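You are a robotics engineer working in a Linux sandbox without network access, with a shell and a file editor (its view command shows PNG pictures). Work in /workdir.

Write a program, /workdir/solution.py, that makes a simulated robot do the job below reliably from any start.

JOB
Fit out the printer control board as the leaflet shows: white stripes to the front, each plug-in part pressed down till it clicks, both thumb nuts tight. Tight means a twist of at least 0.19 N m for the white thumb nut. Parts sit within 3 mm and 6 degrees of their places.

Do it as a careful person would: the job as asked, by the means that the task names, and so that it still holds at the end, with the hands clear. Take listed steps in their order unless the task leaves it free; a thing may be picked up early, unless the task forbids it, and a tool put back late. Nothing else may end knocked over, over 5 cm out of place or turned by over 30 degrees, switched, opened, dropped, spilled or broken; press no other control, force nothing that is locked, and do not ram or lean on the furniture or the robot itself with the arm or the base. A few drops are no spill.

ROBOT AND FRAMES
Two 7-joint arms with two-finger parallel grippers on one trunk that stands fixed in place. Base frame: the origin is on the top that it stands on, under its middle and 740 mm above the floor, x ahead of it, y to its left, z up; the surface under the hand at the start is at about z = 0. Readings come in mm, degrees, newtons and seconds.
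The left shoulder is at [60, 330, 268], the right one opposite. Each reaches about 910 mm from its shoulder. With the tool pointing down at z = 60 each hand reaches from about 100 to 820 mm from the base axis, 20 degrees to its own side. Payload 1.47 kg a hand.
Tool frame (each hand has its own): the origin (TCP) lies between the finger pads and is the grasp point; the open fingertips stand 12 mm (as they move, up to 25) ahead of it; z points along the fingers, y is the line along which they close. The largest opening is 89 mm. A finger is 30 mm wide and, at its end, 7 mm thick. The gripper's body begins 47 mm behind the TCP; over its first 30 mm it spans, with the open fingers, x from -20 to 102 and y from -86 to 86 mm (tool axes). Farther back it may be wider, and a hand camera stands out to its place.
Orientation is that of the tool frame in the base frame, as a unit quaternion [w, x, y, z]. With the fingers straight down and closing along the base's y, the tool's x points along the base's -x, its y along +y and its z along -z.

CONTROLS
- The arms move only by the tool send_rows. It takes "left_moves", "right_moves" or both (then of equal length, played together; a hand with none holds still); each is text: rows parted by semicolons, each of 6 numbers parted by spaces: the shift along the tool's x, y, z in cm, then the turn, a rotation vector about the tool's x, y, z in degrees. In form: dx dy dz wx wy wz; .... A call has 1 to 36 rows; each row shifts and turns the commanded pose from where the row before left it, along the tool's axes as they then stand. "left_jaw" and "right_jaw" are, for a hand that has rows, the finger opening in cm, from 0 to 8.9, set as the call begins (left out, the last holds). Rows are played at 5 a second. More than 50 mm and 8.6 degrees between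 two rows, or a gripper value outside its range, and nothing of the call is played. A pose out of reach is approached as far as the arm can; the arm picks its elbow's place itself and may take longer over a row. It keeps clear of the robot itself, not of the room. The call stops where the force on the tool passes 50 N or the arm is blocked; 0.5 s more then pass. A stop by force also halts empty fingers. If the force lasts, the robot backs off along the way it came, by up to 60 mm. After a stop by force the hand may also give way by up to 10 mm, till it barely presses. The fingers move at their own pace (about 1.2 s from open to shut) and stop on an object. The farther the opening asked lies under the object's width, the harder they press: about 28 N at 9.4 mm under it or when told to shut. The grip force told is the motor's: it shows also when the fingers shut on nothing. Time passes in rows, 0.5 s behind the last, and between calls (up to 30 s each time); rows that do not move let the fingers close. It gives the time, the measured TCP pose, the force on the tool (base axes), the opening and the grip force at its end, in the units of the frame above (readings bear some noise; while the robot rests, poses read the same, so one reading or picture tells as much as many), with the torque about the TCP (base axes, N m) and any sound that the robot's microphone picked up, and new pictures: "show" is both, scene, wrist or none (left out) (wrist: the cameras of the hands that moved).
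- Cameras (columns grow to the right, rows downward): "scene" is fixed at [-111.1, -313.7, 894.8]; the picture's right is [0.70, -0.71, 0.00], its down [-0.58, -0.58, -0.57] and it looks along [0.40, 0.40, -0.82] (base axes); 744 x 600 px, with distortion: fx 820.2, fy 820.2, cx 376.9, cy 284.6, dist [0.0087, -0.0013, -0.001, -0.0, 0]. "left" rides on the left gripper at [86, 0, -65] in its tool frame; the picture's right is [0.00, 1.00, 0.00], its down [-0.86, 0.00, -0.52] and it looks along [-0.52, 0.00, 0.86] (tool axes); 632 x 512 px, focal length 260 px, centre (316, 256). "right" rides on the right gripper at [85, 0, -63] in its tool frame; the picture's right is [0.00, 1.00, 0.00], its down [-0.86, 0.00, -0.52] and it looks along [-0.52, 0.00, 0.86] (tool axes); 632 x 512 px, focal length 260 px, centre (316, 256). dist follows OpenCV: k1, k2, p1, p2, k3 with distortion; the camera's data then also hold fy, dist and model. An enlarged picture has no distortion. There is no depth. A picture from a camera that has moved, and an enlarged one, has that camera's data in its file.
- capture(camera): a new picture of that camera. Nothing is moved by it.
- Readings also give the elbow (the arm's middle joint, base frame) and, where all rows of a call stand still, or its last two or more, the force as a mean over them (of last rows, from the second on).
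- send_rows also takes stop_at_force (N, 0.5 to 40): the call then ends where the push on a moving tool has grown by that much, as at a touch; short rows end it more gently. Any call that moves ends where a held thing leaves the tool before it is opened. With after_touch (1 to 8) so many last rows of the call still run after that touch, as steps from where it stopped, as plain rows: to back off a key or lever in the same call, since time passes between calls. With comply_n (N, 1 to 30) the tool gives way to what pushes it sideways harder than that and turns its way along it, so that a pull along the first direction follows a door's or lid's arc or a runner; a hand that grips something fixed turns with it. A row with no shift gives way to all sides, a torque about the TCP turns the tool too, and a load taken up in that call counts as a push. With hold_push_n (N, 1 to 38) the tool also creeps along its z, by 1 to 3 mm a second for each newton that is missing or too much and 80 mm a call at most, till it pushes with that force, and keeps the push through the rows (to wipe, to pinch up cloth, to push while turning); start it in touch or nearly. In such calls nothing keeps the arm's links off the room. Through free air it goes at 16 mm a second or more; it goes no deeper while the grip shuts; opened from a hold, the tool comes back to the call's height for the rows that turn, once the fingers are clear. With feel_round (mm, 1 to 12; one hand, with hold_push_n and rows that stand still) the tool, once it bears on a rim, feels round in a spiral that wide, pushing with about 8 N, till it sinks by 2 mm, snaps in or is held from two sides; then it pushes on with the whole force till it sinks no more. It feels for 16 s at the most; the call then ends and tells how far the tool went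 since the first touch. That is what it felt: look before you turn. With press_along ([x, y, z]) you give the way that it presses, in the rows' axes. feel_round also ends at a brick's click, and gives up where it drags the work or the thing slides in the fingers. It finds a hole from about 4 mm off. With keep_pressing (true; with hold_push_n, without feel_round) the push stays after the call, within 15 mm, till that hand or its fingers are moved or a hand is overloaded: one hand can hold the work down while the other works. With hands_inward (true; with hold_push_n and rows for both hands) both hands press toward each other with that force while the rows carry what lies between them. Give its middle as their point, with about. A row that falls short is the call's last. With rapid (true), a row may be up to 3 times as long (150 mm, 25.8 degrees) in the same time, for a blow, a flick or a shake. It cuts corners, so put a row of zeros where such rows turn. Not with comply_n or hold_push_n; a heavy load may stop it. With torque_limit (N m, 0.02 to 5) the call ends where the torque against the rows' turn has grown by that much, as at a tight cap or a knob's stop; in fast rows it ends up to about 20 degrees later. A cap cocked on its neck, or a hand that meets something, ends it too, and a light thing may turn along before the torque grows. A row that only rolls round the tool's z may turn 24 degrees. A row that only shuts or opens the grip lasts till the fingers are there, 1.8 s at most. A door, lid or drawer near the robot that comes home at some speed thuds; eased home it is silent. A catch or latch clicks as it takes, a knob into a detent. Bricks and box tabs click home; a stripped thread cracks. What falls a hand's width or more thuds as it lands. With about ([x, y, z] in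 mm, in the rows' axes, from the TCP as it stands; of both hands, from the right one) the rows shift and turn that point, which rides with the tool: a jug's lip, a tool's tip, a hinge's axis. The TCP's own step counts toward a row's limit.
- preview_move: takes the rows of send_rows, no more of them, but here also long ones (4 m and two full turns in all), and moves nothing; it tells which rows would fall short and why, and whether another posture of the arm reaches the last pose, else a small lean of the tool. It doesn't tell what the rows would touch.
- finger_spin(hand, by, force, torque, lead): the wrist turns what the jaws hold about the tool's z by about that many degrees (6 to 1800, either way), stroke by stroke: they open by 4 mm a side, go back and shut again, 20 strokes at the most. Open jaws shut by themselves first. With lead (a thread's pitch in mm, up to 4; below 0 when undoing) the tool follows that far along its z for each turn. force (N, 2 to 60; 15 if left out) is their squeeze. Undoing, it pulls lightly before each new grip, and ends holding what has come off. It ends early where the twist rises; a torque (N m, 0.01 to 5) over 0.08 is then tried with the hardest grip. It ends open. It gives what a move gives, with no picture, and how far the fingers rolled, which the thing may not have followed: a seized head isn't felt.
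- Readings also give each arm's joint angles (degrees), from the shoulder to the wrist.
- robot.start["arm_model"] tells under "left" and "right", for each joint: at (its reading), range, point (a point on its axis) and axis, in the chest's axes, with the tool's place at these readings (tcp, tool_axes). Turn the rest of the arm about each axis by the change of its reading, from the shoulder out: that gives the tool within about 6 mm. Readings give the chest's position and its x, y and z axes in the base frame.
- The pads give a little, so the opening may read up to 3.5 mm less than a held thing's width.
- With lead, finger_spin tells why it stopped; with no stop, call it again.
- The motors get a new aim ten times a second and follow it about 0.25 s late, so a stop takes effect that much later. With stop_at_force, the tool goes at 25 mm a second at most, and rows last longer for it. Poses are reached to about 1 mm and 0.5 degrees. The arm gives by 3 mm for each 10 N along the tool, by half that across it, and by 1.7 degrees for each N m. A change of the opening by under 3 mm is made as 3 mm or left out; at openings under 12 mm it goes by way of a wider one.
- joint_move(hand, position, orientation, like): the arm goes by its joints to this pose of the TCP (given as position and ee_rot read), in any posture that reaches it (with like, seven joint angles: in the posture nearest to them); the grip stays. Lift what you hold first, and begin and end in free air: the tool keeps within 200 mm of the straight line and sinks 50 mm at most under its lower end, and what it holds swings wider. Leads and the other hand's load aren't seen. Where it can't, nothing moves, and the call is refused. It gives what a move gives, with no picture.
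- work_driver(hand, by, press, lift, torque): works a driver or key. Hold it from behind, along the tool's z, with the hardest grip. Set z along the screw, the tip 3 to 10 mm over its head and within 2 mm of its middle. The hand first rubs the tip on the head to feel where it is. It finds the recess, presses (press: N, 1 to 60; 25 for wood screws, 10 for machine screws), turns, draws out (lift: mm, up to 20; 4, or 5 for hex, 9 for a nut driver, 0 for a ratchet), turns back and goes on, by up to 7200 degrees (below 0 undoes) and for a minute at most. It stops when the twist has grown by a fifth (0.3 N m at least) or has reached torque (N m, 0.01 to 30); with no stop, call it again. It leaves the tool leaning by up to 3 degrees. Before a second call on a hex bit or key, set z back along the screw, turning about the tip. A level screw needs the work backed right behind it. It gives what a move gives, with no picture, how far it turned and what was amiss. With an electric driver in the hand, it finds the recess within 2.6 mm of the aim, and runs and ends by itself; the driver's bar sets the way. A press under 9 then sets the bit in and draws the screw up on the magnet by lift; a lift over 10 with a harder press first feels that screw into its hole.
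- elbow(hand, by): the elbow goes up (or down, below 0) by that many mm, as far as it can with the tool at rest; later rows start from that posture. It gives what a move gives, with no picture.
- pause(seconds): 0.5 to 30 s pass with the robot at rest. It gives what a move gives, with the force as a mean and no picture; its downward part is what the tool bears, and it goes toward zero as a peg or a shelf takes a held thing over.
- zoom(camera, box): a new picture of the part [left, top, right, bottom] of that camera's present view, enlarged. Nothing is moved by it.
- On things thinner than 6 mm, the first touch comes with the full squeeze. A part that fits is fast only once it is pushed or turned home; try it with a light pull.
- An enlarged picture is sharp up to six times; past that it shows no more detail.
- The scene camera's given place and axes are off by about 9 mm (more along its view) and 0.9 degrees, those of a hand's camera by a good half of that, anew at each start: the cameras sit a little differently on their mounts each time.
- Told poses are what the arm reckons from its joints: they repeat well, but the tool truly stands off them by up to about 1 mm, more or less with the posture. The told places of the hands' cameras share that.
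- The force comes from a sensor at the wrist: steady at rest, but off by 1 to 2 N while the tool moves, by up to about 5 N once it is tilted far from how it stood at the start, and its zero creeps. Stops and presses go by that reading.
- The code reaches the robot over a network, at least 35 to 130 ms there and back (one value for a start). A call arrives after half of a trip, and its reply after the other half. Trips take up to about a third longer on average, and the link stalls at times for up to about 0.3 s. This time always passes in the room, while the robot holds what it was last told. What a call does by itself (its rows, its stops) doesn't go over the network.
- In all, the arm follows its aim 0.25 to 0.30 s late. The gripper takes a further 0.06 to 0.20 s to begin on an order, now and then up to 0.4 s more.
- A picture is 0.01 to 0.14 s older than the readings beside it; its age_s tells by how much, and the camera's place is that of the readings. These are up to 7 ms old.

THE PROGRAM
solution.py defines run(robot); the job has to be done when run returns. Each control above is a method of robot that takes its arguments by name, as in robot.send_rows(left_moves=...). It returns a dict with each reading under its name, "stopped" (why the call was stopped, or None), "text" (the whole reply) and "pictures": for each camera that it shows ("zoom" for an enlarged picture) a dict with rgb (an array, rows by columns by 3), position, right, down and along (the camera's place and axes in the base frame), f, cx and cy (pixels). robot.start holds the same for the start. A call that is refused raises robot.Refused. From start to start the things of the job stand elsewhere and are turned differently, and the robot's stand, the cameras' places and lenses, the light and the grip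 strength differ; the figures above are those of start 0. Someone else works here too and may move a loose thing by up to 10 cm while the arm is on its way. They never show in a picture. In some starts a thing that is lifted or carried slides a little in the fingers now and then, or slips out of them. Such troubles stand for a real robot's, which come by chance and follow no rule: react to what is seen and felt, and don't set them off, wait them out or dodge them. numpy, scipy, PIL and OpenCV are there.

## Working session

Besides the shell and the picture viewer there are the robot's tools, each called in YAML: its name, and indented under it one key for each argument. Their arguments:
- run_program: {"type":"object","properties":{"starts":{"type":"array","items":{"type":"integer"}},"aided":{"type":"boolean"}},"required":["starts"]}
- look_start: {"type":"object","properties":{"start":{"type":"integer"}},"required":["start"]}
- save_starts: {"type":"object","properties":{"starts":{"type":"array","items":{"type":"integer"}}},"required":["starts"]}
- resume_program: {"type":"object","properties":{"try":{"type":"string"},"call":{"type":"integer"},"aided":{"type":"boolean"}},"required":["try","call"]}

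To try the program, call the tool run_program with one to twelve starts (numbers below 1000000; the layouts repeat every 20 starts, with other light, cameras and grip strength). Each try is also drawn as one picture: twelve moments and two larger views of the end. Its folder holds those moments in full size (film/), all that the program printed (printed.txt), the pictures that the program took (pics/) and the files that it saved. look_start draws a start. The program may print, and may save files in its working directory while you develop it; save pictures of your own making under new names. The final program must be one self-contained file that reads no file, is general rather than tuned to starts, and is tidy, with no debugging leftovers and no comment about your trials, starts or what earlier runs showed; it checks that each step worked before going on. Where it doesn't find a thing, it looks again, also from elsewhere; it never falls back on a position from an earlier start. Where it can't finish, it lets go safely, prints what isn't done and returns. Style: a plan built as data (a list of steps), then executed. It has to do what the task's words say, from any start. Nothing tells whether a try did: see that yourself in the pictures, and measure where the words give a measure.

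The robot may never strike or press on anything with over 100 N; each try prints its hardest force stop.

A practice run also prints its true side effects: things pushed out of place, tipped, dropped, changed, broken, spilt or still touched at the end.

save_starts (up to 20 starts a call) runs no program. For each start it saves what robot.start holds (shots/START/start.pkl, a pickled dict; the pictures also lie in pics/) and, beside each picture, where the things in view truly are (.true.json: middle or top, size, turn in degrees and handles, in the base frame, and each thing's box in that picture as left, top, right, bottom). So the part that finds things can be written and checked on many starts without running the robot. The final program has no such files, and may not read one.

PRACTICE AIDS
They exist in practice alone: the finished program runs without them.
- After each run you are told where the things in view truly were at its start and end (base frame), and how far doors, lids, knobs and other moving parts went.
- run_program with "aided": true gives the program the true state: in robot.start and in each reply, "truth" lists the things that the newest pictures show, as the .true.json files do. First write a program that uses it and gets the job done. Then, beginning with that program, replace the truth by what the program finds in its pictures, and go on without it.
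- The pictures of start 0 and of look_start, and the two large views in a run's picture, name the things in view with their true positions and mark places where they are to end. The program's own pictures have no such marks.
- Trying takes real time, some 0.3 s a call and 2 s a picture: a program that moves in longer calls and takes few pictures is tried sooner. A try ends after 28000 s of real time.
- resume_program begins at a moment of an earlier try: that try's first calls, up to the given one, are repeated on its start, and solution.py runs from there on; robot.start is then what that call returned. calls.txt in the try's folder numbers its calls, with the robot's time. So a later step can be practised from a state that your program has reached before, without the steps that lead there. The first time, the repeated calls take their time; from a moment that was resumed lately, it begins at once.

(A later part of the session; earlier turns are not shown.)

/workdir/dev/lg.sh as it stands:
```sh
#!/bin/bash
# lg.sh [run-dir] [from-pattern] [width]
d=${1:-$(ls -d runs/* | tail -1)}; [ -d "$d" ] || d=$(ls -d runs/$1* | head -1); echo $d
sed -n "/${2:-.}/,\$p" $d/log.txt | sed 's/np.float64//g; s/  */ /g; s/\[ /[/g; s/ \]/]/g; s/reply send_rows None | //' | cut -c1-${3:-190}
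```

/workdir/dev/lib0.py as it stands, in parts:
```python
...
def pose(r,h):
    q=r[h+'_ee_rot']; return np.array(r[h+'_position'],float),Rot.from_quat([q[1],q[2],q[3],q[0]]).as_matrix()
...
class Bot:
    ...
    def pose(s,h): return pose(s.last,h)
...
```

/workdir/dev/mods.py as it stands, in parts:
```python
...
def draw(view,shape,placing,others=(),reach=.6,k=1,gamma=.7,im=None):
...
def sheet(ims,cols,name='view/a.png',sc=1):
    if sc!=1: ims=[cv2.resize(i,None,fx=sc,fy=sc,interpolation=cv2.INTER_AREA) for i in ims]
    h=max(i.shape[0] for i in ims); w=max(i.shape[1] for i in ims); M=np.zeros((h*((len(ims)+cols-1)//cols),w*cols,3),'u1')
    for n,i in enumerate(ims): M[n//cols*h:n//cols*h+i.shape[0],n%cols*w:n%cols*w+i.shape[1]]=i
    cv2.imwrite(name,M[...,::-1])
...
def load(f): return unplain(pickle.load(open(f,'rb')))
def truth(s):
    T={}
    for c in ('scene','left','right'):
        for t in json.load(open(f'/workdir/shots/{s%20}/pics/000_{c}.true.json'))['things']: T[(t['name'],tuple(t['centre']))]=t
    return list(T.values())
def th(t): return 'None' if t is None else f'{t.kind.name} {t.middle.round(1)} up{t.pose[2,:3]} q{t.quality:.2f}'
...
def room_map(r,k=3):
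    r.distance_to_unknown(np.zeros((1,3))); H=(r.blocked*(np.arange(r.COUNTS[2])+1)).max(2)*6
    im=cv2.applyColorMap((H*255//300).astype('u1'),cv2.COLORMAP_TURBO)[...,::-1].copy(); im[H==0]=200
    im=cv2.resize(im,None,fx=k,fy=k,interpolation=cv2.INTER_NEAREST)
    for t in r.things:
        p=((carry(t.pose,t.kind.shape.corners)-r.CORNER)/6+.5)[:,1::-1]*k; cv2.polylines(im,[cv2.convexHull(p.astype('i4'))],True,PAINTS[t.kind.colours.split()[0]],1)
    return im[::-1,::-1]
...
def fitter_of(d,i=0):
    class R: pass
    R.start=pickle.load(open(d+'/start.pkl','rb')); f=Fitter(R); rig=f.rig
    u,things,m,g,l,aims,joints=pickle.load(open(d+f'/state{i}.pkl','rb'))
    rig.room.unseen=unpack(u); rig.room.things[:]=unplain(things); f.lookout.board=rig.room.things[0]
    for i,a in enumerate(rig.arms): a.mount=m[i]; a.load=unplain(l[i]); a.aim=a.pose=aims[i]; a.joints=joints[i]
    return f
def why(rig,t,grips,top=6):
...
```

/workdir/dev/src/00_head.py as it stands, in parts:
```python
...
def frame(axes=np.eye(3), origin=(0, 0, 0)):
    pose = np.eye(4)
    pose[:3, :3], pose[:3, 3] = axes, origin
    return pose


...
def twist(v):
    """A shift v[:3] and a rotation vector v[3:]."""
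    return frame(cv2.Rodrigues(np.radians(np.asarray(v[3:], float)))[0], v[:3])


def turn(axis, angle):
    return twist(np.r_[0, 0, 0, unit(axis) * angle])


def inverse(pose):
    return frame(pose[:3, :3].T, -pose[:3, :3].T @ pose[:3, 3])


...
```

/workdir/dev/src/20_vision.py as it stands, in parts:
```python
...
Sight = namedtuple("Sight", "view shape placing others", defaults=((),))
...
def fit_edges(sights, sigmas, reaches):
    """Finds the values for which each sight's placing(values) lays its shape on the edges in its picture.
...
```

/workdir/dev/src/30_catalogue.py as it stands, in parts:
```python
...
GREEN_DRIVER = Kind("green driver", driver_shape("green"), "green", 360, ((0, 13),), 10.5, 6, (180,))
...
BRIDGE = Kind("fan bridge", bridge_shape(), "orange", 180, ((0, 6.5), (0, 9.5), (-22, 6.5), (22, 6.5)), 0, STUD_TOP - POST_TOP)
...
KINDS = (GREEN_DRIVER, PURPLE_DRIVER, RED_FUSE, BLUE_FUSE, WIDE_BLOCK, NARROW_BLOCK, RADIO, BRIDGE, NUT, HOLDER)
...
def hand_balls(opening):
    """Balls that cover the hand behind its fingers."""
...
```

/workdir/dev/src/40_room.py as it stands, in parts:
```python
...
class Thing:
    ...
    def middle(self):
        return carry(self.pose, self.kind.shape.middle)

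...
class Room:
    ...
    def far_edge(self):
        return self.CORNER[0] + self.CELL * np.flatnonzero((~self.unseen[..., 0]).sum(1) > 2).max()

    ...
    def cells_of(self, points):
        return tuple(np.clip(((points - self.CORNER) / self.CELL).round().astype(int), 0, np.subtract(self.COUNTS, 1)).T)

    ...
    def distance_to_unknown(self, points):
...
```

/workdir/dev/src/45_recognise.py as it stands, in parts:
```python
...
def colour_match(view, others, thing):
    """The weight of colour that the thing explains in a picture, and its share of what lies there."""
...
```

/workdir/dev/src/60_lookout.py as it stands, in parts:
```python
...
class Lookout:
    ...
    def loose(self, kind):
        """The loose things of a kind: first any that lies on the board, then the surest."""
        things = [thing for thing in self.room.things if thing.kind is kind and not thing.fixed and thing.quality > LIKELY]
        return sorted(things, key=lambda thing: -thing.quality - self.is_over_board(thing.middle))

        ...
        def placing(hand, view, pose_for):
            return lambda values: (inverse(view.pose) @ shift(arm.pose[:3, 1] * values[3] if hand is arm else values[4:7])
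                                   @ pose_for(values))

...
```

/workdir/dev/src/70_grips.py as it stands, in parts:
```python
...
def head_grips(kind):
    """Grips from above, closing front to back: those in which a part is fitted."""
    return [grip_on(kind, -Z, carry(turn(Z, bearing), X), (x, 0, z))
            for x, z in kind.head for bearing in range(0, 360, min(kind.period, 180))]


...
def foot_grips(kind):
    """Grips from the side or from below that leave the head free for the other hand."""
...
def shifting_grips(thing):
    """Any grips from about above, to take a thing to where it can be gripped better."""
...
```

View /workdir/runs/023_start0/film.png

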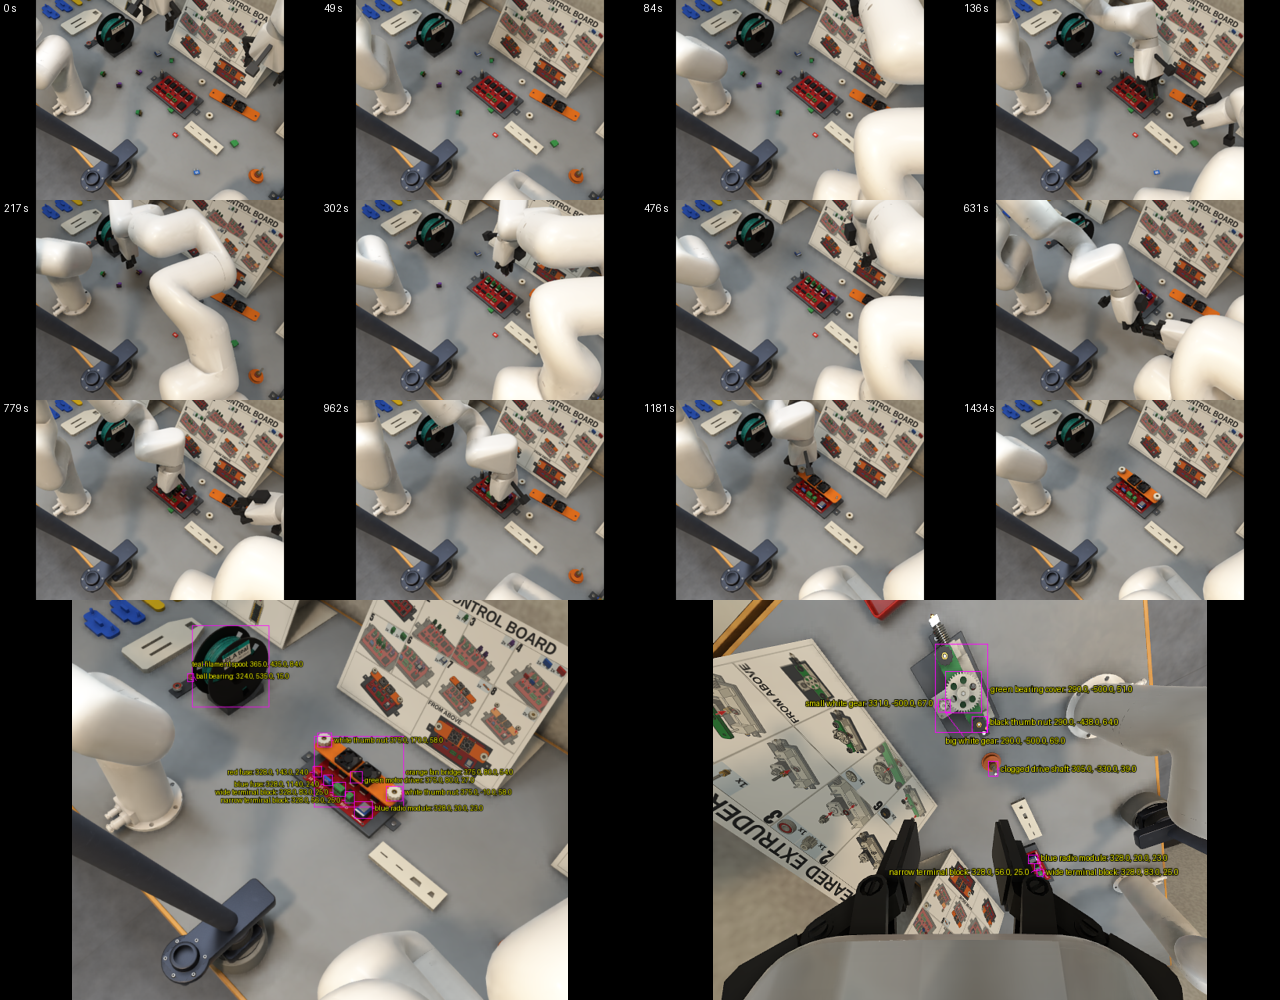

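```bash
cd /workdir && dev/lg.sh 023_start0 "===== 3 " 170 | sed '/===== 6 /,$d' | grep -v "force on the tool changed"
```

```text
runs/023_start0
[237 268s] ===== 3 purple driver cpu 57 real 221
[242 274s] rec 064 3 [331. 260.] -> purple driver [330.3 260.6 7.3] up[0.98 0. -0.2] q0.86
[242 274s] pick left [18.94 0. -5. 127.28 0. -127.28] [20.3 31.] 6
[245 279s] closed 20.0 [0.4 -0.2 0.1] [0.49 -0.1 0.06 0.14 -0.12 -0.15]
[247 281s] twins [((0.66), 769), ((0.66), 829)]
[247 281s] load 065 [0.21 0. 0.2 0.03 0. 180.] [0.26] 0.66
[247 281s] meet 0.7 [204.51 -115.23 138.09] [0.43 -0.27 -0.86] 1.3 0
[253 289s] twins [((0.54), 1605), ((0.61), 1675)]
[253 289s] load 066 [0.25 -0. 0.73 1.6 0. 179.99] [-0.45] [-0.05 0.01 -0.21] 0.61
[256 293s] closed 13.6 13.3 [0. -0.5 -0.1] [0.1 -0.4 0.3] [0.08 0.34 0.06 0.09 -0.07 0.15]
[260 296s] twins [((0.67), 1611), ((0.62), 1512)]
[260 296s] load 067 [0.05 -0. -0.25 0. 0.84 -0.] [0.36] [0.37 0.33 0.15] 0.67
[267 306s] slid? [0.11 0.02 -0.03] 0.5735294117647058
[267 306s] load 068 [-1.53 0. -0.86 0. 8.43 0.] [-0.39] [0.4 -0.23 0.07] 0.67
[268 313s] above [0.68 0.75 8.82 0.09 -0.07 -0.12]
[269 314s] in? [0.29 0.35 6.83 0.09 -0.23 -0.12] [-2.8 -3.6 8.4]
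[271 315s] slid? [-0.23 0.03 -4.51] 0.4696969696969697
[271 315s] load 069 [0.88 -0. 3.26 -0. -15.58 -0.] [-0.4] [0.55 -0.54 0.31] 0.63
[272 323s] above [0.52 -0.26 9.53 -0.07 -0.07 0.12]
[273 324s] in? [-0.72 -0.11 5.12 0.01 -0.15 0.11] [-0.7 1.7 3.1]
[274 341s] the right tool went since the first touch: [-0.3, 2.9, -0.8]
[274 341s] felt [-2.89 -0.62 4.04 -0.13 -1.61 0.53] [0.7 -2.8 7.1]
[276 342s] slid? [-0.89 0.05 -4.82] 0.813953488372093
[276 342s] load 070 [2.11 -0. -1.22 -0. -1.89 -0.] [0.09] [0.28 -0.51 -0.18] 0.84
[277 348s] above [0.31 -1.11 8. -0.16 -0.1 -0.12]
[278 350s] in? [-0.54 -0.66 3.3 -0.08 -0.02 -0.12] [1.2 1.9 1.]
[282 353s] heard: snap
[282 353s] pressed [-3.6 -3.1 14.5]
[283 354s] left at [-1.04 -0.46 1.9 -0.08 -0.01 -0.04] [1.2 2. 5.]
[286 357s] in place 071 [-0.26 -0.37 1.13 -0.21 0.37 -0.2] [((0.81), 815), ((0.42), 655)]
[286 357s] ===== 4 purple driver cpu 78 real 288
[293 365s] rec 072 3 [229. 267.] -> purple driver [229.8 267. 7.3] up[0.98 0. -0.2] q0.82
[293 365s] pick right [18.94 0. -5. 127.28 0. -127.28] [20.3 31.] 6
[296 371s] closed 20.4 [-0.2 -0.4 0.3] [0.37 0.1 -0.27 0.05 -0.21 -0.06]
[298 373s] twins [((0.88), 928), ((0.73), 824)]
[298 373s] load 073 [-0.27 0. -0.15 -0. 0.43 -0.] [0.01] 0.88
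[298 373s] meet 1.0 [379.43 -154.42 107.02] [-0.24 0.4 -0.88] 3.9 0
[308 388s] twins [((0.89), 1771), ((0.68), 1487)]
[308 388s] load 074 [0.39 0. -0.24 0. -0.62 -0.] [0.01] [0.23 -0.31 0.35] 0.89
[311 392s] closed 13.6 13.3 [-0.4 0.2 0.1] [0.3 -0.5 0.] [0.39 0.06 -0.66 -0.06 -0.09 0.16]
[315 395s] twins [((0.89), 1718), ((0.74), 1480)]
[315 395s] load 075 [-0.01 0. -0.11 -0. 0.17 0.] [-0.25] [0.08 0.24 0.14] 0.89
[322 405s] slid? [-0.03 0. -0.98] 0.47368421052631576
[322 405s] load 076 [-2.29 0. -2.46 -0. 0.46 0.] [-0.19] [-0.36 0.41 -0.04] 0.53
[323 411s] above [0.84 -0.51 8.52 0.04 0. -0.17]
[324 412s] in? [1.04 -0.01 4.12 0.04 0. -0.17] [-0.4 1.1 2.2]
[335 420s] pressed [-4.2 1.7 33.9]
[336 421s] left at [5.45 0.87 0.46 0.85 -0.97 -0.17] [4.8 -5.4 10.8]
[353 438s] pressed [-7.2 6.1 35.3]
[356 442s] TROUBLE the purple driver did not click
[361 446s] rec 077 1 [375. 24.] -> purple driver [374.4 11.2 24.3] up[-0.32 -0.07 0.94] q0.81
[361 446s] TROUBLE the purple driver does not lie where and as it did
[367 455s] rec 078 2 [374. 11.] -> purple driver [374. 8.1 28.3] up[-0.33 -0.02 0.94] q0.48
[367 455s] rec 079 1 [374. 11.] -> purple driver [373.9 7.9 23.9] up[-0.56 0.01 0.83] q0.35
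[372 469s] rec 080 3 [374. 8.] -> purple driver [374.5 9.9 25.2] up[-0.77 -0. 0.64] q0.81
[376 477s] rec 081 3 [375. 10.] -> purple driver [374.8 10. 24.7] up[-0.78 -0.01 0.63] q0.72
[381 490s] rec 082 3 [375. 10.] -> purple driver [374.3 10.3 24.4] up[-0.78 -0. 0.63] q0.80
[382 490s] rec 083 1 [360. 51.] -> radio module [371.8 48.1 13.6] up[-0. 0.95 0.33] q0.00
[383 490s] rec 084 1 [360. 23.] -> thumb nut [365.7 19.4 13.8] up[0.46 0.88 0.12] q0.11
[384 490s] rec 085 1 [356. -29.] -> thumb nut [359.9 -40.8 13.5] up[0.5 0.87 0.] q0.04
[385 490s] rec 086 1 [377. -20.] -> purple driver [376.6 -4.6 11.2] up[0. 0. 1.] q0.00
[385 490s] pick right [-19.73 0. 27.28 0. 129.17 0.] [20.3 16.] 6
[388 514s] closed 20.4 [-0.4 0.6 0.1] [0.32 0.25 0.18 0.13 -0.12 0.02]
[390 516s] twins [((0.97), 845), ((0.63), 652)]
[390 516s] load 087 [-0.44 -0. 0.17 -0. 2.01 -0.] [0.01] 0.97
[390 516s] put down right [220. 58.93 5.71]
[400 530s] rec 088 1 [220. 50.] -> purple driver [217.2 35.8 7.3] up[-0.98 -0. -0.2] q0.79
[405 536s] rec 089 2 [217. 36.] -> purple driver [217.1 35.8 7.3] up[-0.98 -0. -0.2] q0.87
[405 536s] pick right [-24.74 0. -5. 0. 90. 0.] [20.3 18.9] 6
[408 541s] closed 20.4 [-0.3 0. 0.3] [-0.53 0.32 0.14 0.2 -0.13 0.2]
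[410 543s] twins [((0.92), 895), ((0.77), 791)]
[410 543s] load 090 [0.15 -0. 0.02 0. -0.26 0.] [-0.01] 0.92
[410 543s] meet -0.3 [392.14 -139.51 106.48] [-0.15 0.54 -0.83] 2.0 1
[417 554s] twins [((0.84), 1854), ((0.67), 1586)]
[417 554s] load 091 [-0.22 -0. -0.13 -0. 0.34 0.] [-0.02] [0.02 -0.27 0.15] 0.84
[420 559s] closed 13.6 13.3 [-0.5 0.1 0.6] [0.4 -0.3 -0.3] [-0.74 -0.26 -0.89 -0.1 -0.32 0.03]
[424 561s] twins [((0.92), 1681), ((0.71), 1479)]
[424 561s] load 092 [-0.06 0. -0.16 0. 0.12 0.] [0.06] [-0.05 0.33 0.07] 0.92
[433 576s] load 093 [0.17 -0. 0.13 -0. -0.97 -0.] [-0.05] [-0.4 -0.09 0.04] 0.68
[434 578s] above [0.58 -0.27 8.58 0.11 -0.14 0.24]
[435 579s] in? [0.48 -0.18 5.79 -0.05 -0.14 0.24] [-2.3 3.4 7.]
[437 580s] load 094 [0.1 0. 0.07 -0. -0.66 -0.] [-0.03] [-0.48 -0.03 0.19] 0.71
[438 581s] above [0.18 -0.13 8.98 0.03 -0.07 0.24]
[439 583s] in? [0.7 0.68 6.07 0.03 -0.23 0.24] [-1. 2. 6.1]
[440 599s] the left tool went since the first touch: [-1.2, 0.4, -4.2]
[440 599s] felt [0.05 0.27 1.65 1.16 0.1 -0.42] [5.4 4.6 5.5]
[443 602s] heard: snap
[443 602s] pressed [1.2 4.7 16.3]
[444 602s] left at [-0.38 0.46 0.63 1.16 -0.55 0.23] [4.8 0. 4.8]
[447 606s] in place 095 [-0.65 0.13 1.11 -0.01 0.19 -0.17] [((0.91), 788), ((0.46), 588)]
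[447 606s] ===== 5 red fuse cpu 135 real 466
[453 611s] rec 096 3 [231. -42.] -> red fuse [232. -41.4 2.6] up[0. 1. -0.] q0.83
[453 611s] pick left [0. 23.2 -5. 69.28 69.28 -69.28] [19. 17.3] 6
[456 616s] closed 18.8 [0. 0.4 0.3] [0.13 0.27 -0.2 -0. 0.11 -0.21]
[458 618s] load 097 [-0. 0.69 0.17 3.37 0. -0.] [-0.07] 0.81
[458 618s] meet 0.0 [210.04 -56.44 130.02] [0.04 -0.38 -0.93] 2.0 1
[465 627s] load 098 [-0. -0.58 -0.37 -2.89 -0. -0.] [-0.12] [0.22 0.14 0.1] 0.85
[468 631s] closed 4.8 5.2 [0. -0.4 -0.1] [0.1 0.3 1.] [0.13 0.03 0.06 -0.19 -0.05 0.06]
[472 634s] load 099 [0.03 -0. -0.28 -0. 0.02 -0.] [-0.15] [-0.19 -0.43 0.15] 0.93
[477 641s] load 100 [-0.01 0. -0.07 -0. -0.43 0.] [-0.06] [-0.03 0.48 -0.1] 0.81
[478 642s] above [-0.58 0.17 8.34 -0.3 0.03 0.29]
[479 644s] in? [0.68 0.23 6.24 -0.06 -0.21 0.05] [-1.5 -2.7 5.9]
[481 645s] load 101 [-0.03 -0. 0.01 0. 0.12 0.] [-0.05] [0.14 0.28 0.28] 0.86
[482 646s] above [-0.15 0.03 8.65 -0.06 -0.1 0.05]
[483 647s] in? [0.8 -0.02 6.05 -0.14 -0.02 -0.03] [-1.6 -2.1 5.6]
[484 655s] reply send_rows stopped in row 2 (right hand): it sank and bears again, or is held from two sides; the commanded pose is now the measured one | the right tool 
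[484 655s] felt [-0.33 0.23 3.18 -0.22 -2.37 0.21] [0.1 0.6 0.1]
[489 659s] heard: snap
[489 659s] pressed [-1.8 -1.5 10.9]
[490 660s] left at [0.14 -0.33 0.59 -0.47 -2.77 0.21] [0.9 2.3 4.4]
[493 663s] in place 102 [-0.16 -0.32 0.22 -0.43 -0.08 0.75] [((0.95), 350)]
```

```bash
cd /workdir && python3 dev/show.py 023_start0 65 66 68 69 70 76
```

```text
(no output)
```

View /workdir/view/a.png

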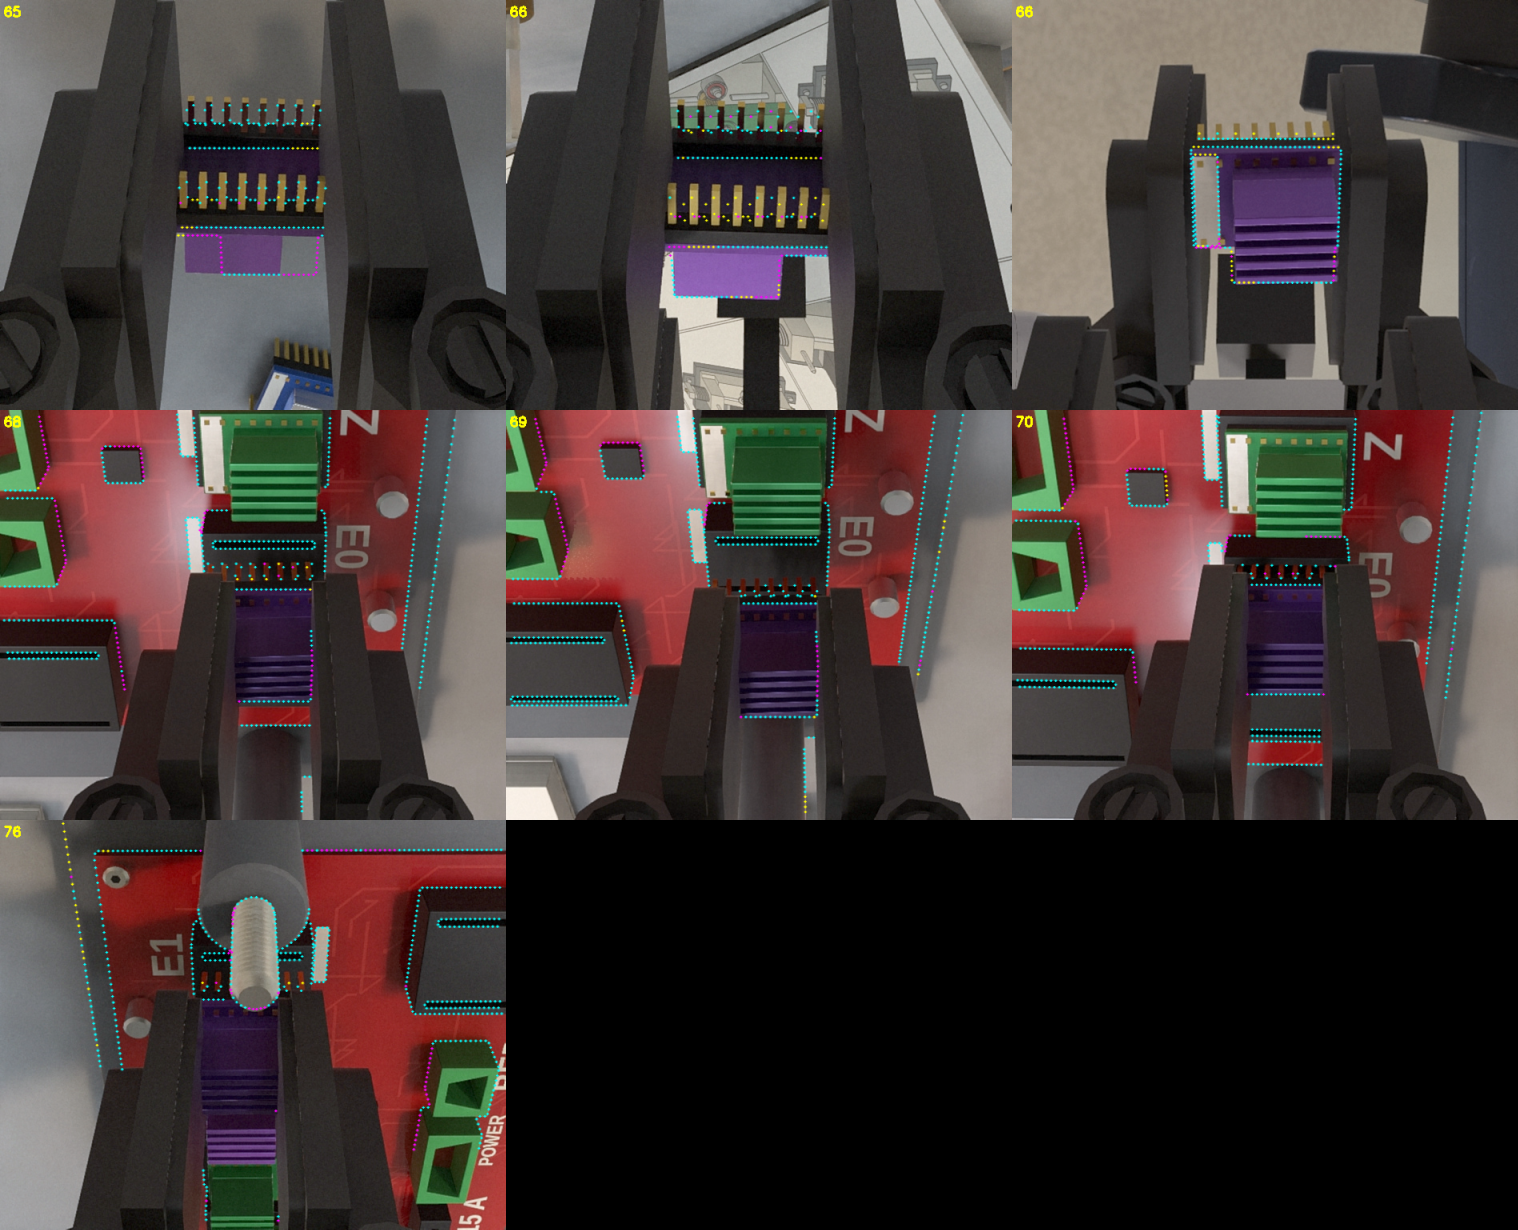

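```bash
cd /workdir && dev/lg.sh 023_start2 "===== 0 " 150 | sed '/===== 1 /,$d' | grep -v "force on the tool changed\|twins" | cut -c1-150; cat > dev/t7.py <<'E'
import sys; sys.path.insert(0,'/workdir/dev')
from mods import *
f=fitter_of('runs/023_start2',2); rig=f.rig
for t in rig.room.things: 
    if not t.fixed: print(th(t))
t=f.lookout.loose(GREEN_DRIVER)[0]
why(rig,t,head_grips(t.kind)+foot_grips(t.kind)); why(rig,t,shifting_grips(t))
sheet([room_map(rig.room,4)],1)
E
python3 dev/t7.py
```

```text
runs/023_start2
[125 134s] ===== 0 green driver cpu 64 real 165
[130 144s] rec 071 3 [164. 39.] -> green driver [164. 39.2 7.3] up[0.98 0. -0.2] q0.80
[135 151s] rec 072 3 [164. 39.] -> green driver [164.2 39.4 7.3] up[0.98 0. -0.2] q0.78
[139 156s] rec 073 3 [164. 39.] -> green driver [164.9 39.5 7.3] up[0.98 0. -0.2] q0.79
[144 167s] rec 074 3 [165. 39.] -> green driver [164.1 39.5 7.3] up[0.98 0. -0.2] q0.81
[144 167s] pick right [24.56 0. 15.23 0. -78.51 0.] [20.3 22.7] 6
[147 173s] closed 20.5 [0.1 -0.1 0.5] [0.52 -0.16 -0.05 -0.11 -0.01 -0.07]
[149 176s] load 075 [0.24 0. 0.13 0. -2.08 -0.] [0.08] 0.77
[149 176s] put down right [184.02 100. 9.81]
[159 190s] rec 076 3 [462. 207.] -> green driver [461.3 206. 7.3] up[0.98 -0. -0.2] q0.67
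[159 190s] pick right [18.94 0. -5. 127.28 0. -127.28] [20.3 31.] 6
[162 197s] closed 20.0 [-0.3 0.1 0.7] [0.49 0.52 0.78 -0.06 -0.01 0.1]
[164 198s] load 077 [-0.14 0. 0.2 -0. 1.16 -0.] [0.19] 0.79
[164 198s] meet 1.8 [389.08 72.9 134.76] [-0.02 0.65 -0.76] 4.1 0
[171 210s] load 078 [-0.04 0. 0.24 0. 0.05 -0.] [0.1] [0.87 -0.16 0.19] 0.84
[174 214s] closed 13.5 13.3 [1. -1. -1.4] [0.6 0. 0.3] [-0.07 0.16 0.43 0.06 -0.03 -0.37]
[178 217s] load 079 [-0.27 0. -0.52 0. -0.4 0.] [0.17] [-1. 0.34 0.37] 0.79
[181 223s] reply joint_move stopped (left hand): the held thing left the tool; the commanded pose is now the measured one | heard: thud, thud / stoppe
[181 223s] TROUBLE the green driver slipped out of the fingers
[186 229s] rec 080 3 [374. -42.] -> green driver [373.4 -41.3 7.3] up[0.98 -0. -0.2] q0.71
[187 229s] rec 081 3 [221. -154.] -> narrow terminal block [222.5 -153.8 6.] up[1. -0. 0.] q0.98
[188 229s] rec 082 3 [159. -116.] -> wide terminal block [158.8 -114.8 6.2] up[-0. 1. 0.] q0.85
[189 229s] rec 083 1 [195. 100.] -> green driver [195.8 99.7 7.3] up[0.98 0. -0.2] q0.73
[190 229s] rec 084 1 [267. -28.] -> plug holder [271.4 -59.4 5.3] up[0. 0. 1.] q0.13
[191 229s] rec 085 1 [259. -131.] -> radio module [272.2 -129.8 12.7] up[-0. -0.99 0.14] q0.00
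[192 229s] rec 086 1 [311. -71.] -> None
[193 229s] rec 087 1 [311. -99.] -> None
[194 229s] rec 088 1 [311. -42.] -> radio module [294.1 -35.9 23.] up[-0.77 -0. -0.64] q0.01
[195 229s] rec 089 1 [311. -14.] -> radio module [293.9 -9.7 31.3] up[-0.77 0. -0.64] q0.01
[196 229s] rec 090 1 [311. -127.] -> radio module [326.3 -126.3 13.] up[-0. -0.96 -0.28] q0.00
[197 229s] rec 091 1 [305. 43.] -> thumb nut [310.9 51.9 13.5] up[0.5 0.87 0.] q0.08
[198 229s] rec 092 1 [304. -182.] -> None
[199 229s] rec 093 1 [265. -94.] -> radio module [269.7 -76.3 13.] up[0. 0.96 -0.29] q0.01
[200 229s] rec 094 1 [259. -148.] -> radio module [267.5 -136.7 13.9] up[0.1 -0.99 0.1] q0.04
[205 269s] rec 095 3 [373. -41.] -> green driver [371.7 -41.1 7.3] up[0.98 -0. -0.2] q0.63
[205 269s] rec 096 1 [373. -41.] -> green driver [371.6 -41. 7.3] up[0.98 0. -0.2] q0.48
[206 269s] rec 097 3 [222. -154.] -> narrow terminal block [220.3 -154.4 6.] up[1. -0. -0.] q0.82
[207 269s] rec 098 2 [196. 100.] -> green driver [194.6 99.4 7.3] up[0.98 0. -0.2] q0.69
[208 269s] rec 099 1 [522. -115.] -> fan bridge [510.7 -53.5 7.4] up[0. -0. -1.] q0.04
[209 269s] rec 100 1 [297. -94.] -> fan bridge [364. -58.9 27.5] up[0. 0. -1.] q0.06
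[210 269s] rec 101 1 [321. 4.] -> plug holder [374.4 -0.6 5.3] up[0. 0. 1.] q0.06
[211 269s] rec 102 1 [301. -111.] -> thumb nut [300.2 -106.3 25.9] up[0.41 0.91 0.01] q0.12
[212 269s] rec 103 1 [459. -27.] -> green driver [460.8 -32.4 7.3] up[-0.98 -0. -0.2] q0.48
[213 269s] rec 104 1 [308. 42.] -> thumb nut [297.4 38.1 13.7] up[0.51 0.85 0.13] q0.14
[214 269s] rec 105 1 [348. 7.] -> thumb nut [332.4 -0.2 13.5] up[0.5 0.87 0.] q0.29
[215 269s] rec 106 1 [344. -27.] -> thumb nut [346.1 -12.3 25.9] up[0.55 0.83 0.11] q0.08
[216 269s] rec 107 1 [344. -56.] -> radio module [360.2 -53.6 12.7] up[0. -0.99 0.14] q0.00
[217 269s] rec 108 1 [344. -85.] -> radio module [325.3 -90.5 12.7] up[-0. -0.99 0.14] q0.04
[218 269s] rec 109 1 [287. -183.] -> thumb nut [303.4 -174.3 14.6] up[0.42 0.9 -0.14] q0.10
[219 269s] rec 110 1 [341. -13.] -> thumb nut [331.9 -1.6 14.4] up[0.47 0.87 -0.14] q0.35
[220 269s] rec 111 1 [344. -114.] -> radio module [331.6 -110.6 23.5] up[0.71 0.05 -0.7] q0.18
[221 269s] rec 112 1 [287. 37.] -> thumb nut [297.4 38. 13.8] up[0.51 0.81 0.28] q0.26
[227 330s] rec 113 3 [195. 99.] -> green driver [194.9 99.9 7.3] up[0.98 0. -0.2] q0.81
[228 330s] rec 114 1 [239. 117.] -> thumb nut [224. 115.1 13.5] up[0.5 0.87 -0.] q0.00
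[228 330s] pick right [18.14 0. -5. 127.28 0. -127.28] [20.3 34.2] 6
[231 337s] closed 20.5 [0. 0. 0.9] [0.53 -0.41 -0.02 0.11 -0.01 -0.02]
[233 339s] load 115 [-0.7 -0. -0.38 -0. 0.38 0.] [0.1] 0.88
[233 339s] meet 1.9 [377.84 57.98 101.87] [0.09 0.69 -0.71] 4.0 0
[241 352s] slid? [0.73 -1.1 -5.78] 0.6100217864923747
[241 352s] load 116 [0.3 0. -0.15 0. -0.58 0.] [0.13] [-0.18 -0.41 -0.41] 0.84
[244 359s] closed 13.5 13.3 [1.9 -0.9 -1.3] [-1.1 0.1 1.4] [0.13 0.16 0.14 0.21 0.1 0.01]
[248 362s] load 117 [0.05 0. 0.18 0. 0.23 0.] [-0.11] [-0.48 0.53 0.26] 0.86
[255 373s] slid? [-0.48 0.13 -10.25] 0.803921568627451
[255 373s] load 118 [-2.61 0. 0.85 0. 12.21 0.] [-0.02] [0.43 0.6 -0.14] 0.82
[256 379s] above [0.05 -0.33 8.66 0.14 0.2 -0.13]
[257 381s] in? [1.2 0.12 5.38 0.06 -0.05 -0.14] [-1.3 1. 4.9]
[259 381s] load 119 [-0.36 -0. 0.07 0. 0.69 0.] [0.06] [0.55 0.36 -0.07] 0.87
[260 383s] above [0.46 -0.08 8.61 0.06 -0.02 -0.14]
[261 384s] in? [1.2 0.27 5.21 -0.03 0.07 -0.06] [-1.1 0.2 4.5]
[262 393s] reply send_rows stopped in row 2 (left hand): it sank and bears again, or is held from two sides; the commanded pose is now the measured on
[262 393s] felt [1.8 0.17 3.77 1.29 -0.99 0.58] [0.2 -1.3 0.5]
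[262 393s] left at [1.8 0.17 3.77 1.29 -0.99 0.58] [0.2 -1.3 0.5]
[265 396s] in place 120 [0.23 -0.32 0.39 -0.62 0.12 0.22] [((0.77), 668), ((0.41), 505)]
fan bridge [424.5 -70.2   7.4] up[-0. -0.  1.] q0.70
radio module [388.2 120.    7.2] up[ 0. -0.  1.] q0.73
purple driver [259.9  52.5   7.3] up[ 0.98  0.   -0.2 ] q0.75
purple driver [262.2 146.9   7.3] up[ 0.98  0.   -0.2 ] q0.74
red fuse [503.6  -9.5   9.5] up[ 0. -0.  1.] q0.57
narrow terminal block [ 220.3 -154.4    6. ] up[ 1. -0. -0.] q0.82
thumb nut [ 412.4 -209.4    7.4] up[-0. -0.  1.] q0.89
blue fuse [ 376.6 -141.7    2.6] up[-0.  1. -0.] q0.91
plug holder [ 239.9 -270.4    5.3] up[-0. -0.  1.] q0.96
wide terminal block [ 158.8 -114.8    6.2] up[-0.  1.  0.] q0.85
red fuse [ 179.2 -300.5    2.6] up[-0.  1. -0.] q0.88
thumb nut [ 358.1 -362.4    7.4] up[-0. -0.  1.] q0.93
green driver [460.8 -32.4   7.3] up[-0.98 -0.   -0.2 ] q0.48
green driver [460.8 -32.4   7.3] up[-0.98 -0.   -0.2 ] q0.48
  11 [ 3.16  0.   -5.  ] contact 23 fingers -5.1 hand [-7.0, -2.0] [[], []]
  11 [10.66  0.   -5.  ] contact 36 fingers -5.1 hand [-3.0, -3.0] [[], []]
  11 [-2.34  0.   -5.  ] contact 14 fingers -5.3 hand [-9.0, 1.0] [[], []]
  11 [ 7.26  0.   -5.  ] contact 34 fingers -5.3 hand [-5.0, -3.0] [[], []]
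  11 [ 6.46  0.   -5.  ] contact 31 fingers -5.4 hand [-5.0, -3.0] [[], []]
  11 [ 5.16  0.   -5.  ] contact 26 fingers -5.5 hand [-6.0, -2.0] [[], []]
green driver [460.8 -32.4   7.3] up[-0.98 -0.   -0.2 ] q0.48
  23 [-6.41  7.08 11.2 ] contact 5 fingers 0.6 hand [-20.0, -19.0] [[], []]
  23 [-6.41  7.08 11.2 ] contact 5 fingers 0.6 hand [-50.0, -44.0] [[], []]
  11 [-3.61 -0.   11.2 ] contact 6 fingers 0.2 hand [-6.0, 15.0] [[], []]
  11 [-3.61 -0.   11.2 ] contact 6 fingers 0.2 hand [-22.0, -21.0] [[], []]
  11 [-0.61 -0.   11.2 ] contact 6 fingers -0.7 hand [-7.0, 14.0] [[], []]
  11 [-0.61 -0.   11.2 ] contact 6 fingers -0.7 hand [-22.0, -22.0] [[], []]
```

View /workdir/view/a.png

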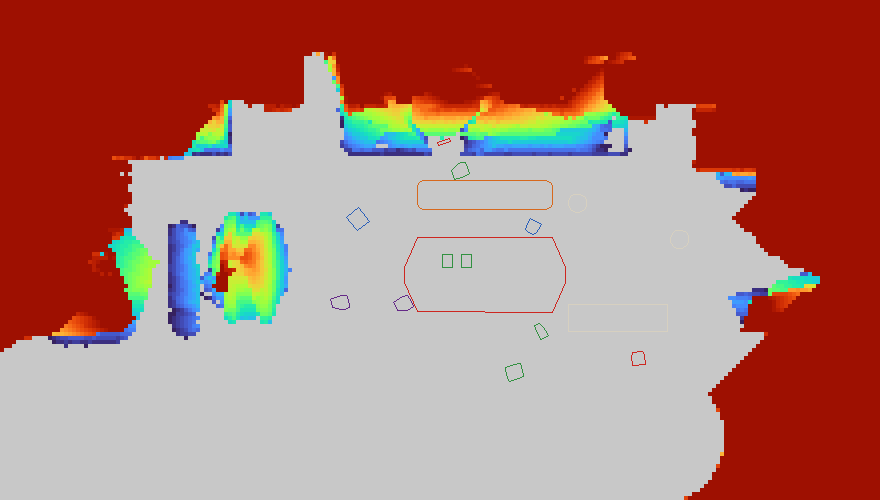

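```bash
cd /workdir && grep -n "bridge" runs/023_start3/log.txt | cut -d: -f2- | sed 's/  */ /g' | cut -c1-130 | head -40; grep -A3 "pick" runs/023_start3/log.txt | tail -12 | cut -c1-150
```

```text
[40 48s] rec 002 1 [488. -8.] -> fan bridge [474. 60.4 7.4] up[0. 0. 1.] q0.91
[52 56s] rec 015 1 [-47. 201.] -> fan bridge [-32.4 257. 21. ] up[-0. 0.98 -0.21] q0.43
[66 79s] rec 025 2 [474. 60.] -> fan bridge [475.7 58.7 7.4] up[-0. 0. 1.] q0.73
[77 91s] rec 034 1 [555. 110.] -> fan bridge [475.6 82.3 8.7] up[ 0.01 0.04 -1. ] q0.19
[99 114s] rec 050 1 [ 304. -429.] -> fan bridge [ 293.8 -490.5 7.4] up[-0. -0. 1.] q0.01
[104 120s] rec 054 1 [ 308. -429.] -> fan bridge [ 289.8 -511.5 7.4] up[ 0. -0. -1.] q0.05
[114 129s] rec 062 1 [ 554. -109.] -> fan bridge [532.6 -71.9 7.4] up[-0. -0. -1.] q0.05
[224 295s] rec 080 1 [331. -31.] -> fan bridge [404.1 13.8 7.4] up[-0. 0. -1.] q0.05
[641 908s] ===== 10 fan bridge cpu 169 real 651
[647 916s] rec 144 3 [476. 59.] -> fan bridge [476. 60. 7.4] up[-0. 0. 1.] q0.84
[651 920s] rec 145 3 [476. 60.] -> fan bridge [475.5 59.7 7.4] up[-0. 0. 1.] q0.77
[655 925s] rec 146 3 [476. 60.] -> fan bridge [476.5 59.6 7.4] up[-0. -0. 1.] q0.81
[655 925s] TROUBLE the fan bridge does not lie where and as it did
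[664 937s] rec 147 3 [476. 60.] -> fan bridge [476.4 59.2 7.4] up[-0. -0. 1.] q0.80
[668 941s] rec 148 3 [476. 59.] -> fan bridge [476.4 59.4 7.4] up[-0. -0. 1.] q0.80
[675 951s] rec 149 3 [476. 59.] -> fan bridge [476.7 59.4 7.4] up[0. 0. 1.] q0.77
[681 962s] TROUBLE the fan bridge does not lie where and as it did
[688 969s] rec 150 3 [477. 59.] -> fan bridge [475.4 59.6 7.4] up[0. 0. 1.] q0.78
[703 999s] rec 160 3 [475. 60.] -> fan bridge [475.9 59.1 7.4] up[0. 0. 1.] q0.80
[703 999s] TROUBLE the fan bridge does not lie where and as it did
[712 1011s] rec 161 3 [476. 59.] -> fan bridge [477. 59.5 7.4] up[-0. -0. 1.] q0.83
[716 1015s] rec 162 3 [477. 59.] -> fan bridge [475.9 59.5 7.4] up[0. 0. 1.] q0.83
[723 1025s] rec 163 3 [476. 59.] -> fan bridge [476.7 59.4 7.4] up[-0. -0. 1.] q0.78
[729 1035s] TROUBLE the fan bridge does not lie where and as it did
[736 1043s] rec 164 3 [477. 59.] -> fan bridge [476.1 59.2 7.4] up[0. 0. 1.] q0.78
[750 1065s] rec 175 3 [476. 59.] -> fan bridge [476.3 59.4 7.4] up[0. 0. 1.] q0.80
[754 1069s] rec 176 3 [476. 59.] -> fan bridge [476.6 59.5 7.4] up[0. 0. 1.] q0.82
[761 1079s] rec 177 3 [477. 60.] -> fan bridge [476.7 59.8 7.4] up[0. 0. 1.] q0.76
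[765 1084s] rec 178 3 [477. 60.] -> fan bridge [476.3 60.4 7.4] up[-0. -0. 1.] q0.75
[769 1092s] TROUBLE the fingers did not get a proper hold of the fan bridge
[781 1110s] rec 179 3 [476. 60.] -> fan bridge [476.5 59.3 7.4] up[ 0. -0. 1.] q0.50
[781 1110s] rec 180 1 [476. 60.] -> fan bridge [493. 62.1 7.4] up[-0. 0. 1.] q0.81
[788 1122s] rec 181 2 [493. 62.] -> fan bridge [492.7 61.6 7.4] up[-0. 0. 1.] q0.81
[793 1130s] rec 182 3 [493. 62.] -> fan bridge [493.6 62.5 7.4] up[-0. 0. 1.] q0.76
[798 1138s] TROUBLE the fan bridge does not lie where and as it did
[807 1151s] rec 183 3 [494. 62.] -> fan bridge [493.1 62.5 7.4] up[-0. 0. 1.] q0.76
[820 1180s] rec 193 3 [493. 63.] -> fan bridge [493. 61.9 7.4] up[-0. 0. 1.] q0.79
[825 1188s] rec 194 3 [493. 62.] -> fan bridge [493. 61.9 7.4] up[0. 0. 1.] q0.81
[831 1197s] rec 195 3 [493. 62.] -> fan bridge [493.1 61.9 7.4] up[0. 0. 1.] q0.75
[836 1207s] TROUBLE the fan bridge does not lie where and as it did
[625 866s]  closed 18.0 [ 0.6 -0.1  1.1] [ 0.09 -0.09 -0.2   0.11  0.23 -0.24]
[627 868s]   twins [(np.float64(0.79), 474), (np.float64(0.59), 417)]
[627 868s]   load 140 [-0.13  0.   -0.19  0.    1.67  0.  ] [0.09]  0.79
--
[765 1084s] pick left [ 86.71   0.    27.64 180.     0.    -0.  ] [44.  29.3] 6
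[768 1090s]  closed 0.0 [-0.6  0.9  5.4] [ 0.39  0.72 -1.76  0.16  0.01  0.21]
[769 1092s] TROUBLE the fingers did not get a proper hold of the fan bridge
[781 1110s]   rec 179 3 [476.  60.] -> fan bridge [476.5  59.3   7.4] up[ 0. -0.  1.] q0.50
--
[871 1261s] pick right [ 86.71   0.    27.64 180.     0.    -0.  ] [44.  29.3] 6
[874 1268s]  closed 0.0 [ 0.9 -0.1  3.6] [ 0.15  0.62 -1.96  0.06  0.25 -0.07]
[875 1269s] TROUBLE the fingers did not get a proper hold of the fan bridge
```

```bash
cd /workdir && cat > dev/t7.py <<'E'
import sys; sys.path.insert(0,'/workdir/dev')
from mods import *
ims=[]
for d,i in (('023_start3',10),('020_start4',0),('020_start5',0)):
    f=fitter_of('runs/'+d,i); rig=f.rig
    t=f.lookout.loose(BRIDGE)[0]
    why(rig,t,head_grips(t.kind),4)
    r=rig.room; r.distance_to_unknown(np.zeros((1,3))); j=r.cells_of(t.middle[None])[1][0]
    for jj in (j-8,j,j+8):
        print(' front',[int(r.CORNER[0]+6*(75+np.argmax(r.blocked[75:,jj,k]))) for k in (0,3,6,10,14,18,22,26,30,36,42)], r.far_edge())
    print([ (x['name'],x['centre'],x.get('size'),x.get('turn')) for x in truth(int(d[9:])) if 'leaflet' in x['name']])
print(hand_balls(52).round())
E
python3 dev/t7.py
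```

```text
fan bridge [475.7  58.7   7.4] up[-0.  0.  1.] q0.73
  0 [0.   0.   8.41] contact 116 fingers 10.8 hand [-3.0, 10.0] [[], []]
  0 [0.   0.   8.41] contact 116 fingers 10.8 hand [-3.0, 10.0] [[], []]
  0 [-22.     0.     5.41] contact 249 fingers 7.8 hand [-8.0, 6.0] [[], []]
  0 [-22.     0.     5.41] contact 249 fingers 7.8 hand [-8.0, 6.0] [[], []]
 front [534, 534, 534, 540, 546, 552, 558, 564, 570, 582, 588] 714.0
 front [534, 534, 534, 540, 546, 552, 558, 564, 570, 582, 606] 714.0
 front [528, 534, 534, 540, 546, 552, 558, 570, 588, 606, 594] 714.0
[('leaflet', [630.0, -6.0, 133.0], [420.0, 193.0, 265.0], None)]
fan bridge [424.9 -14.2   7.4] up[-0.  0.  1.] q0.76
  0 [22.    0.    5.41] contact 249 fingers -2.2 hand [7.0, 28.0] [[2.6], [2.5]]
  0 [22.   -0.    5.41] contact 249 fingers -2.2 hand [7.0, 28.0] [[2.4], [2.4]]
  0 [0.   0.   5.41] contact 181 fingers -2.5 hand [7.0, 28.0] [[2.6], [2.5]]
  0 [0.   0.   5.41] contact 181 fingers -2.5 hand [7.0, 28.0] [[2.4], [2.4]]
 front [486, 492, 498, 504, 516, 528, 534, 546, 564, 582, 582] 678.0
 front [486, 492, 498, 504, 516, 528, 534, 540, 552, 564, 588] 678.0
 front [486, 492, 498, 504, 516, 522, 534, 540, 552, 564, 582] 678.0
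[('leaflet', [584.0, 80.0, 133.0], [420.0, 193.0, 265.0], None)]
fan bridge [475.8  -3.    7.4] up[-0.  0.  1.] q0.80
  0 [0.   0.   8.41] contact 116 fingers 10.8 hand [-8.0, 10.0] [[], []]
  0 [0.   0.   8.41] contact 116 fingers 10.8 hand [-8.0, 10.0] [[], []]
  0 [-22.     0.     5.41] contact 249 fingers 7.8 hand [-9.0, 9.0] [[], []]
  0 [-22.     0.     5.41] contact 249 fingers 7.8 hand [-9.0, 9.0] [[], []]
 front [528, 528, 534, 540, 552, 558, 564, 570, 582, 588, 612] 714.0
 front [528, 528, 534, 540, 546, 558, 564, 570, 576, 588, 600] 714.0
 front [522, 528, 534, 540, 546, 552, 558, 570, 576, 588, 606] 714.0
[('leaflet', [622.0, -13.0, 133.0], [420.0, 193.0, 265.0], None)]
[[   0.   36.  -19.   17.]
 [   0.   55.  -39.   16.]
 [   0.   48.  -68.   20.]
 [   0.   28.  -65.   28.]
 [   0.   22. -100.   36.]
 [   0.  -36.  -19.   17.]
 [   0.  -55.  -39.   16.]
 [   0.  -48.  -68.   20.]
 [   0.  -28.  -65.   28.]
 [   0.  -22. -100.   36.]
 [   0.    0.  -65.   28.]
 [   0.    0. -135.   48.]
 [   0.    0. -175.   45.]
 [ -46.    0.  -97.   26.]
 [  92.    0.  -75.   26.]
 [  66.    0. -103.   20.]
 [   0.    0. -215.   50.]
 [   0.    0. -260.   55.]]
```

```bash
cd /workdir && cat > dev/t8.py <<'E'
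import sys; sys.path.insert(0,'/workdir/dev')
from mods import *
o=load(glob.glob(f'runs/{sys.argv[1]}/dump/{int(sys.argv[2]):03d}_*')[0]); v,sh,pl,oth=o[0][0]; oth=[tuple(x) for x in oth]; kind=[k for k in KINDS if k.shape is sh][0]
ims=[]
for ang in (0,180):
  for sg in ((1,.4,1,.01,3,.01),(1,.4,1,1.5,3,1.5)):
    t=Thing(kind,v.pose@pl@turn(Z,ang)); ax=frame(v.tool[:3,:3],t.middle)
    s=Sight(v,sh,lambda x:inverse(v.pose)@ax@twist(x)@inverse(ax)@t.pose,oth); f=fit_edges([s],sg,(3,2,1.2,.7,.5,.4))
    print(ang,f.values,f.found,f.sought,colour_match(v,oth,Thing(kind,v.pose@s.placing(f.values))))
    ims.append(draw(v,sh,s.placing(f.values),oth,k=2,gamma=.8)[200:760,380:900])
sheet(ims,4)
E
python3 dev/t8.py 023_start0 65
```

```text
0 [-0.21  0.    0.14 -0.   -0.    0.  ] [133.] [198] (np.float64(822.0378867612363), np.float32(0.8739111))
0 [-0.35 -0.21  0.24 -0.67 -0.27  1.29] [141.] [195] (np.float64(818.9666277406455), np.float32(0.88370895))
180 [-0.02 -0.79 -0.01 -0.    0.51  0.  ] [133.] [205] (np.float64(770.5617346629025), np.float32(0.7900746))
180 [-0.37 -0.26  0.26 -0.55 -0.25  1.65] [172.] [196] (np.float64(931.1982673106434), np.float32(0.9513517))
```

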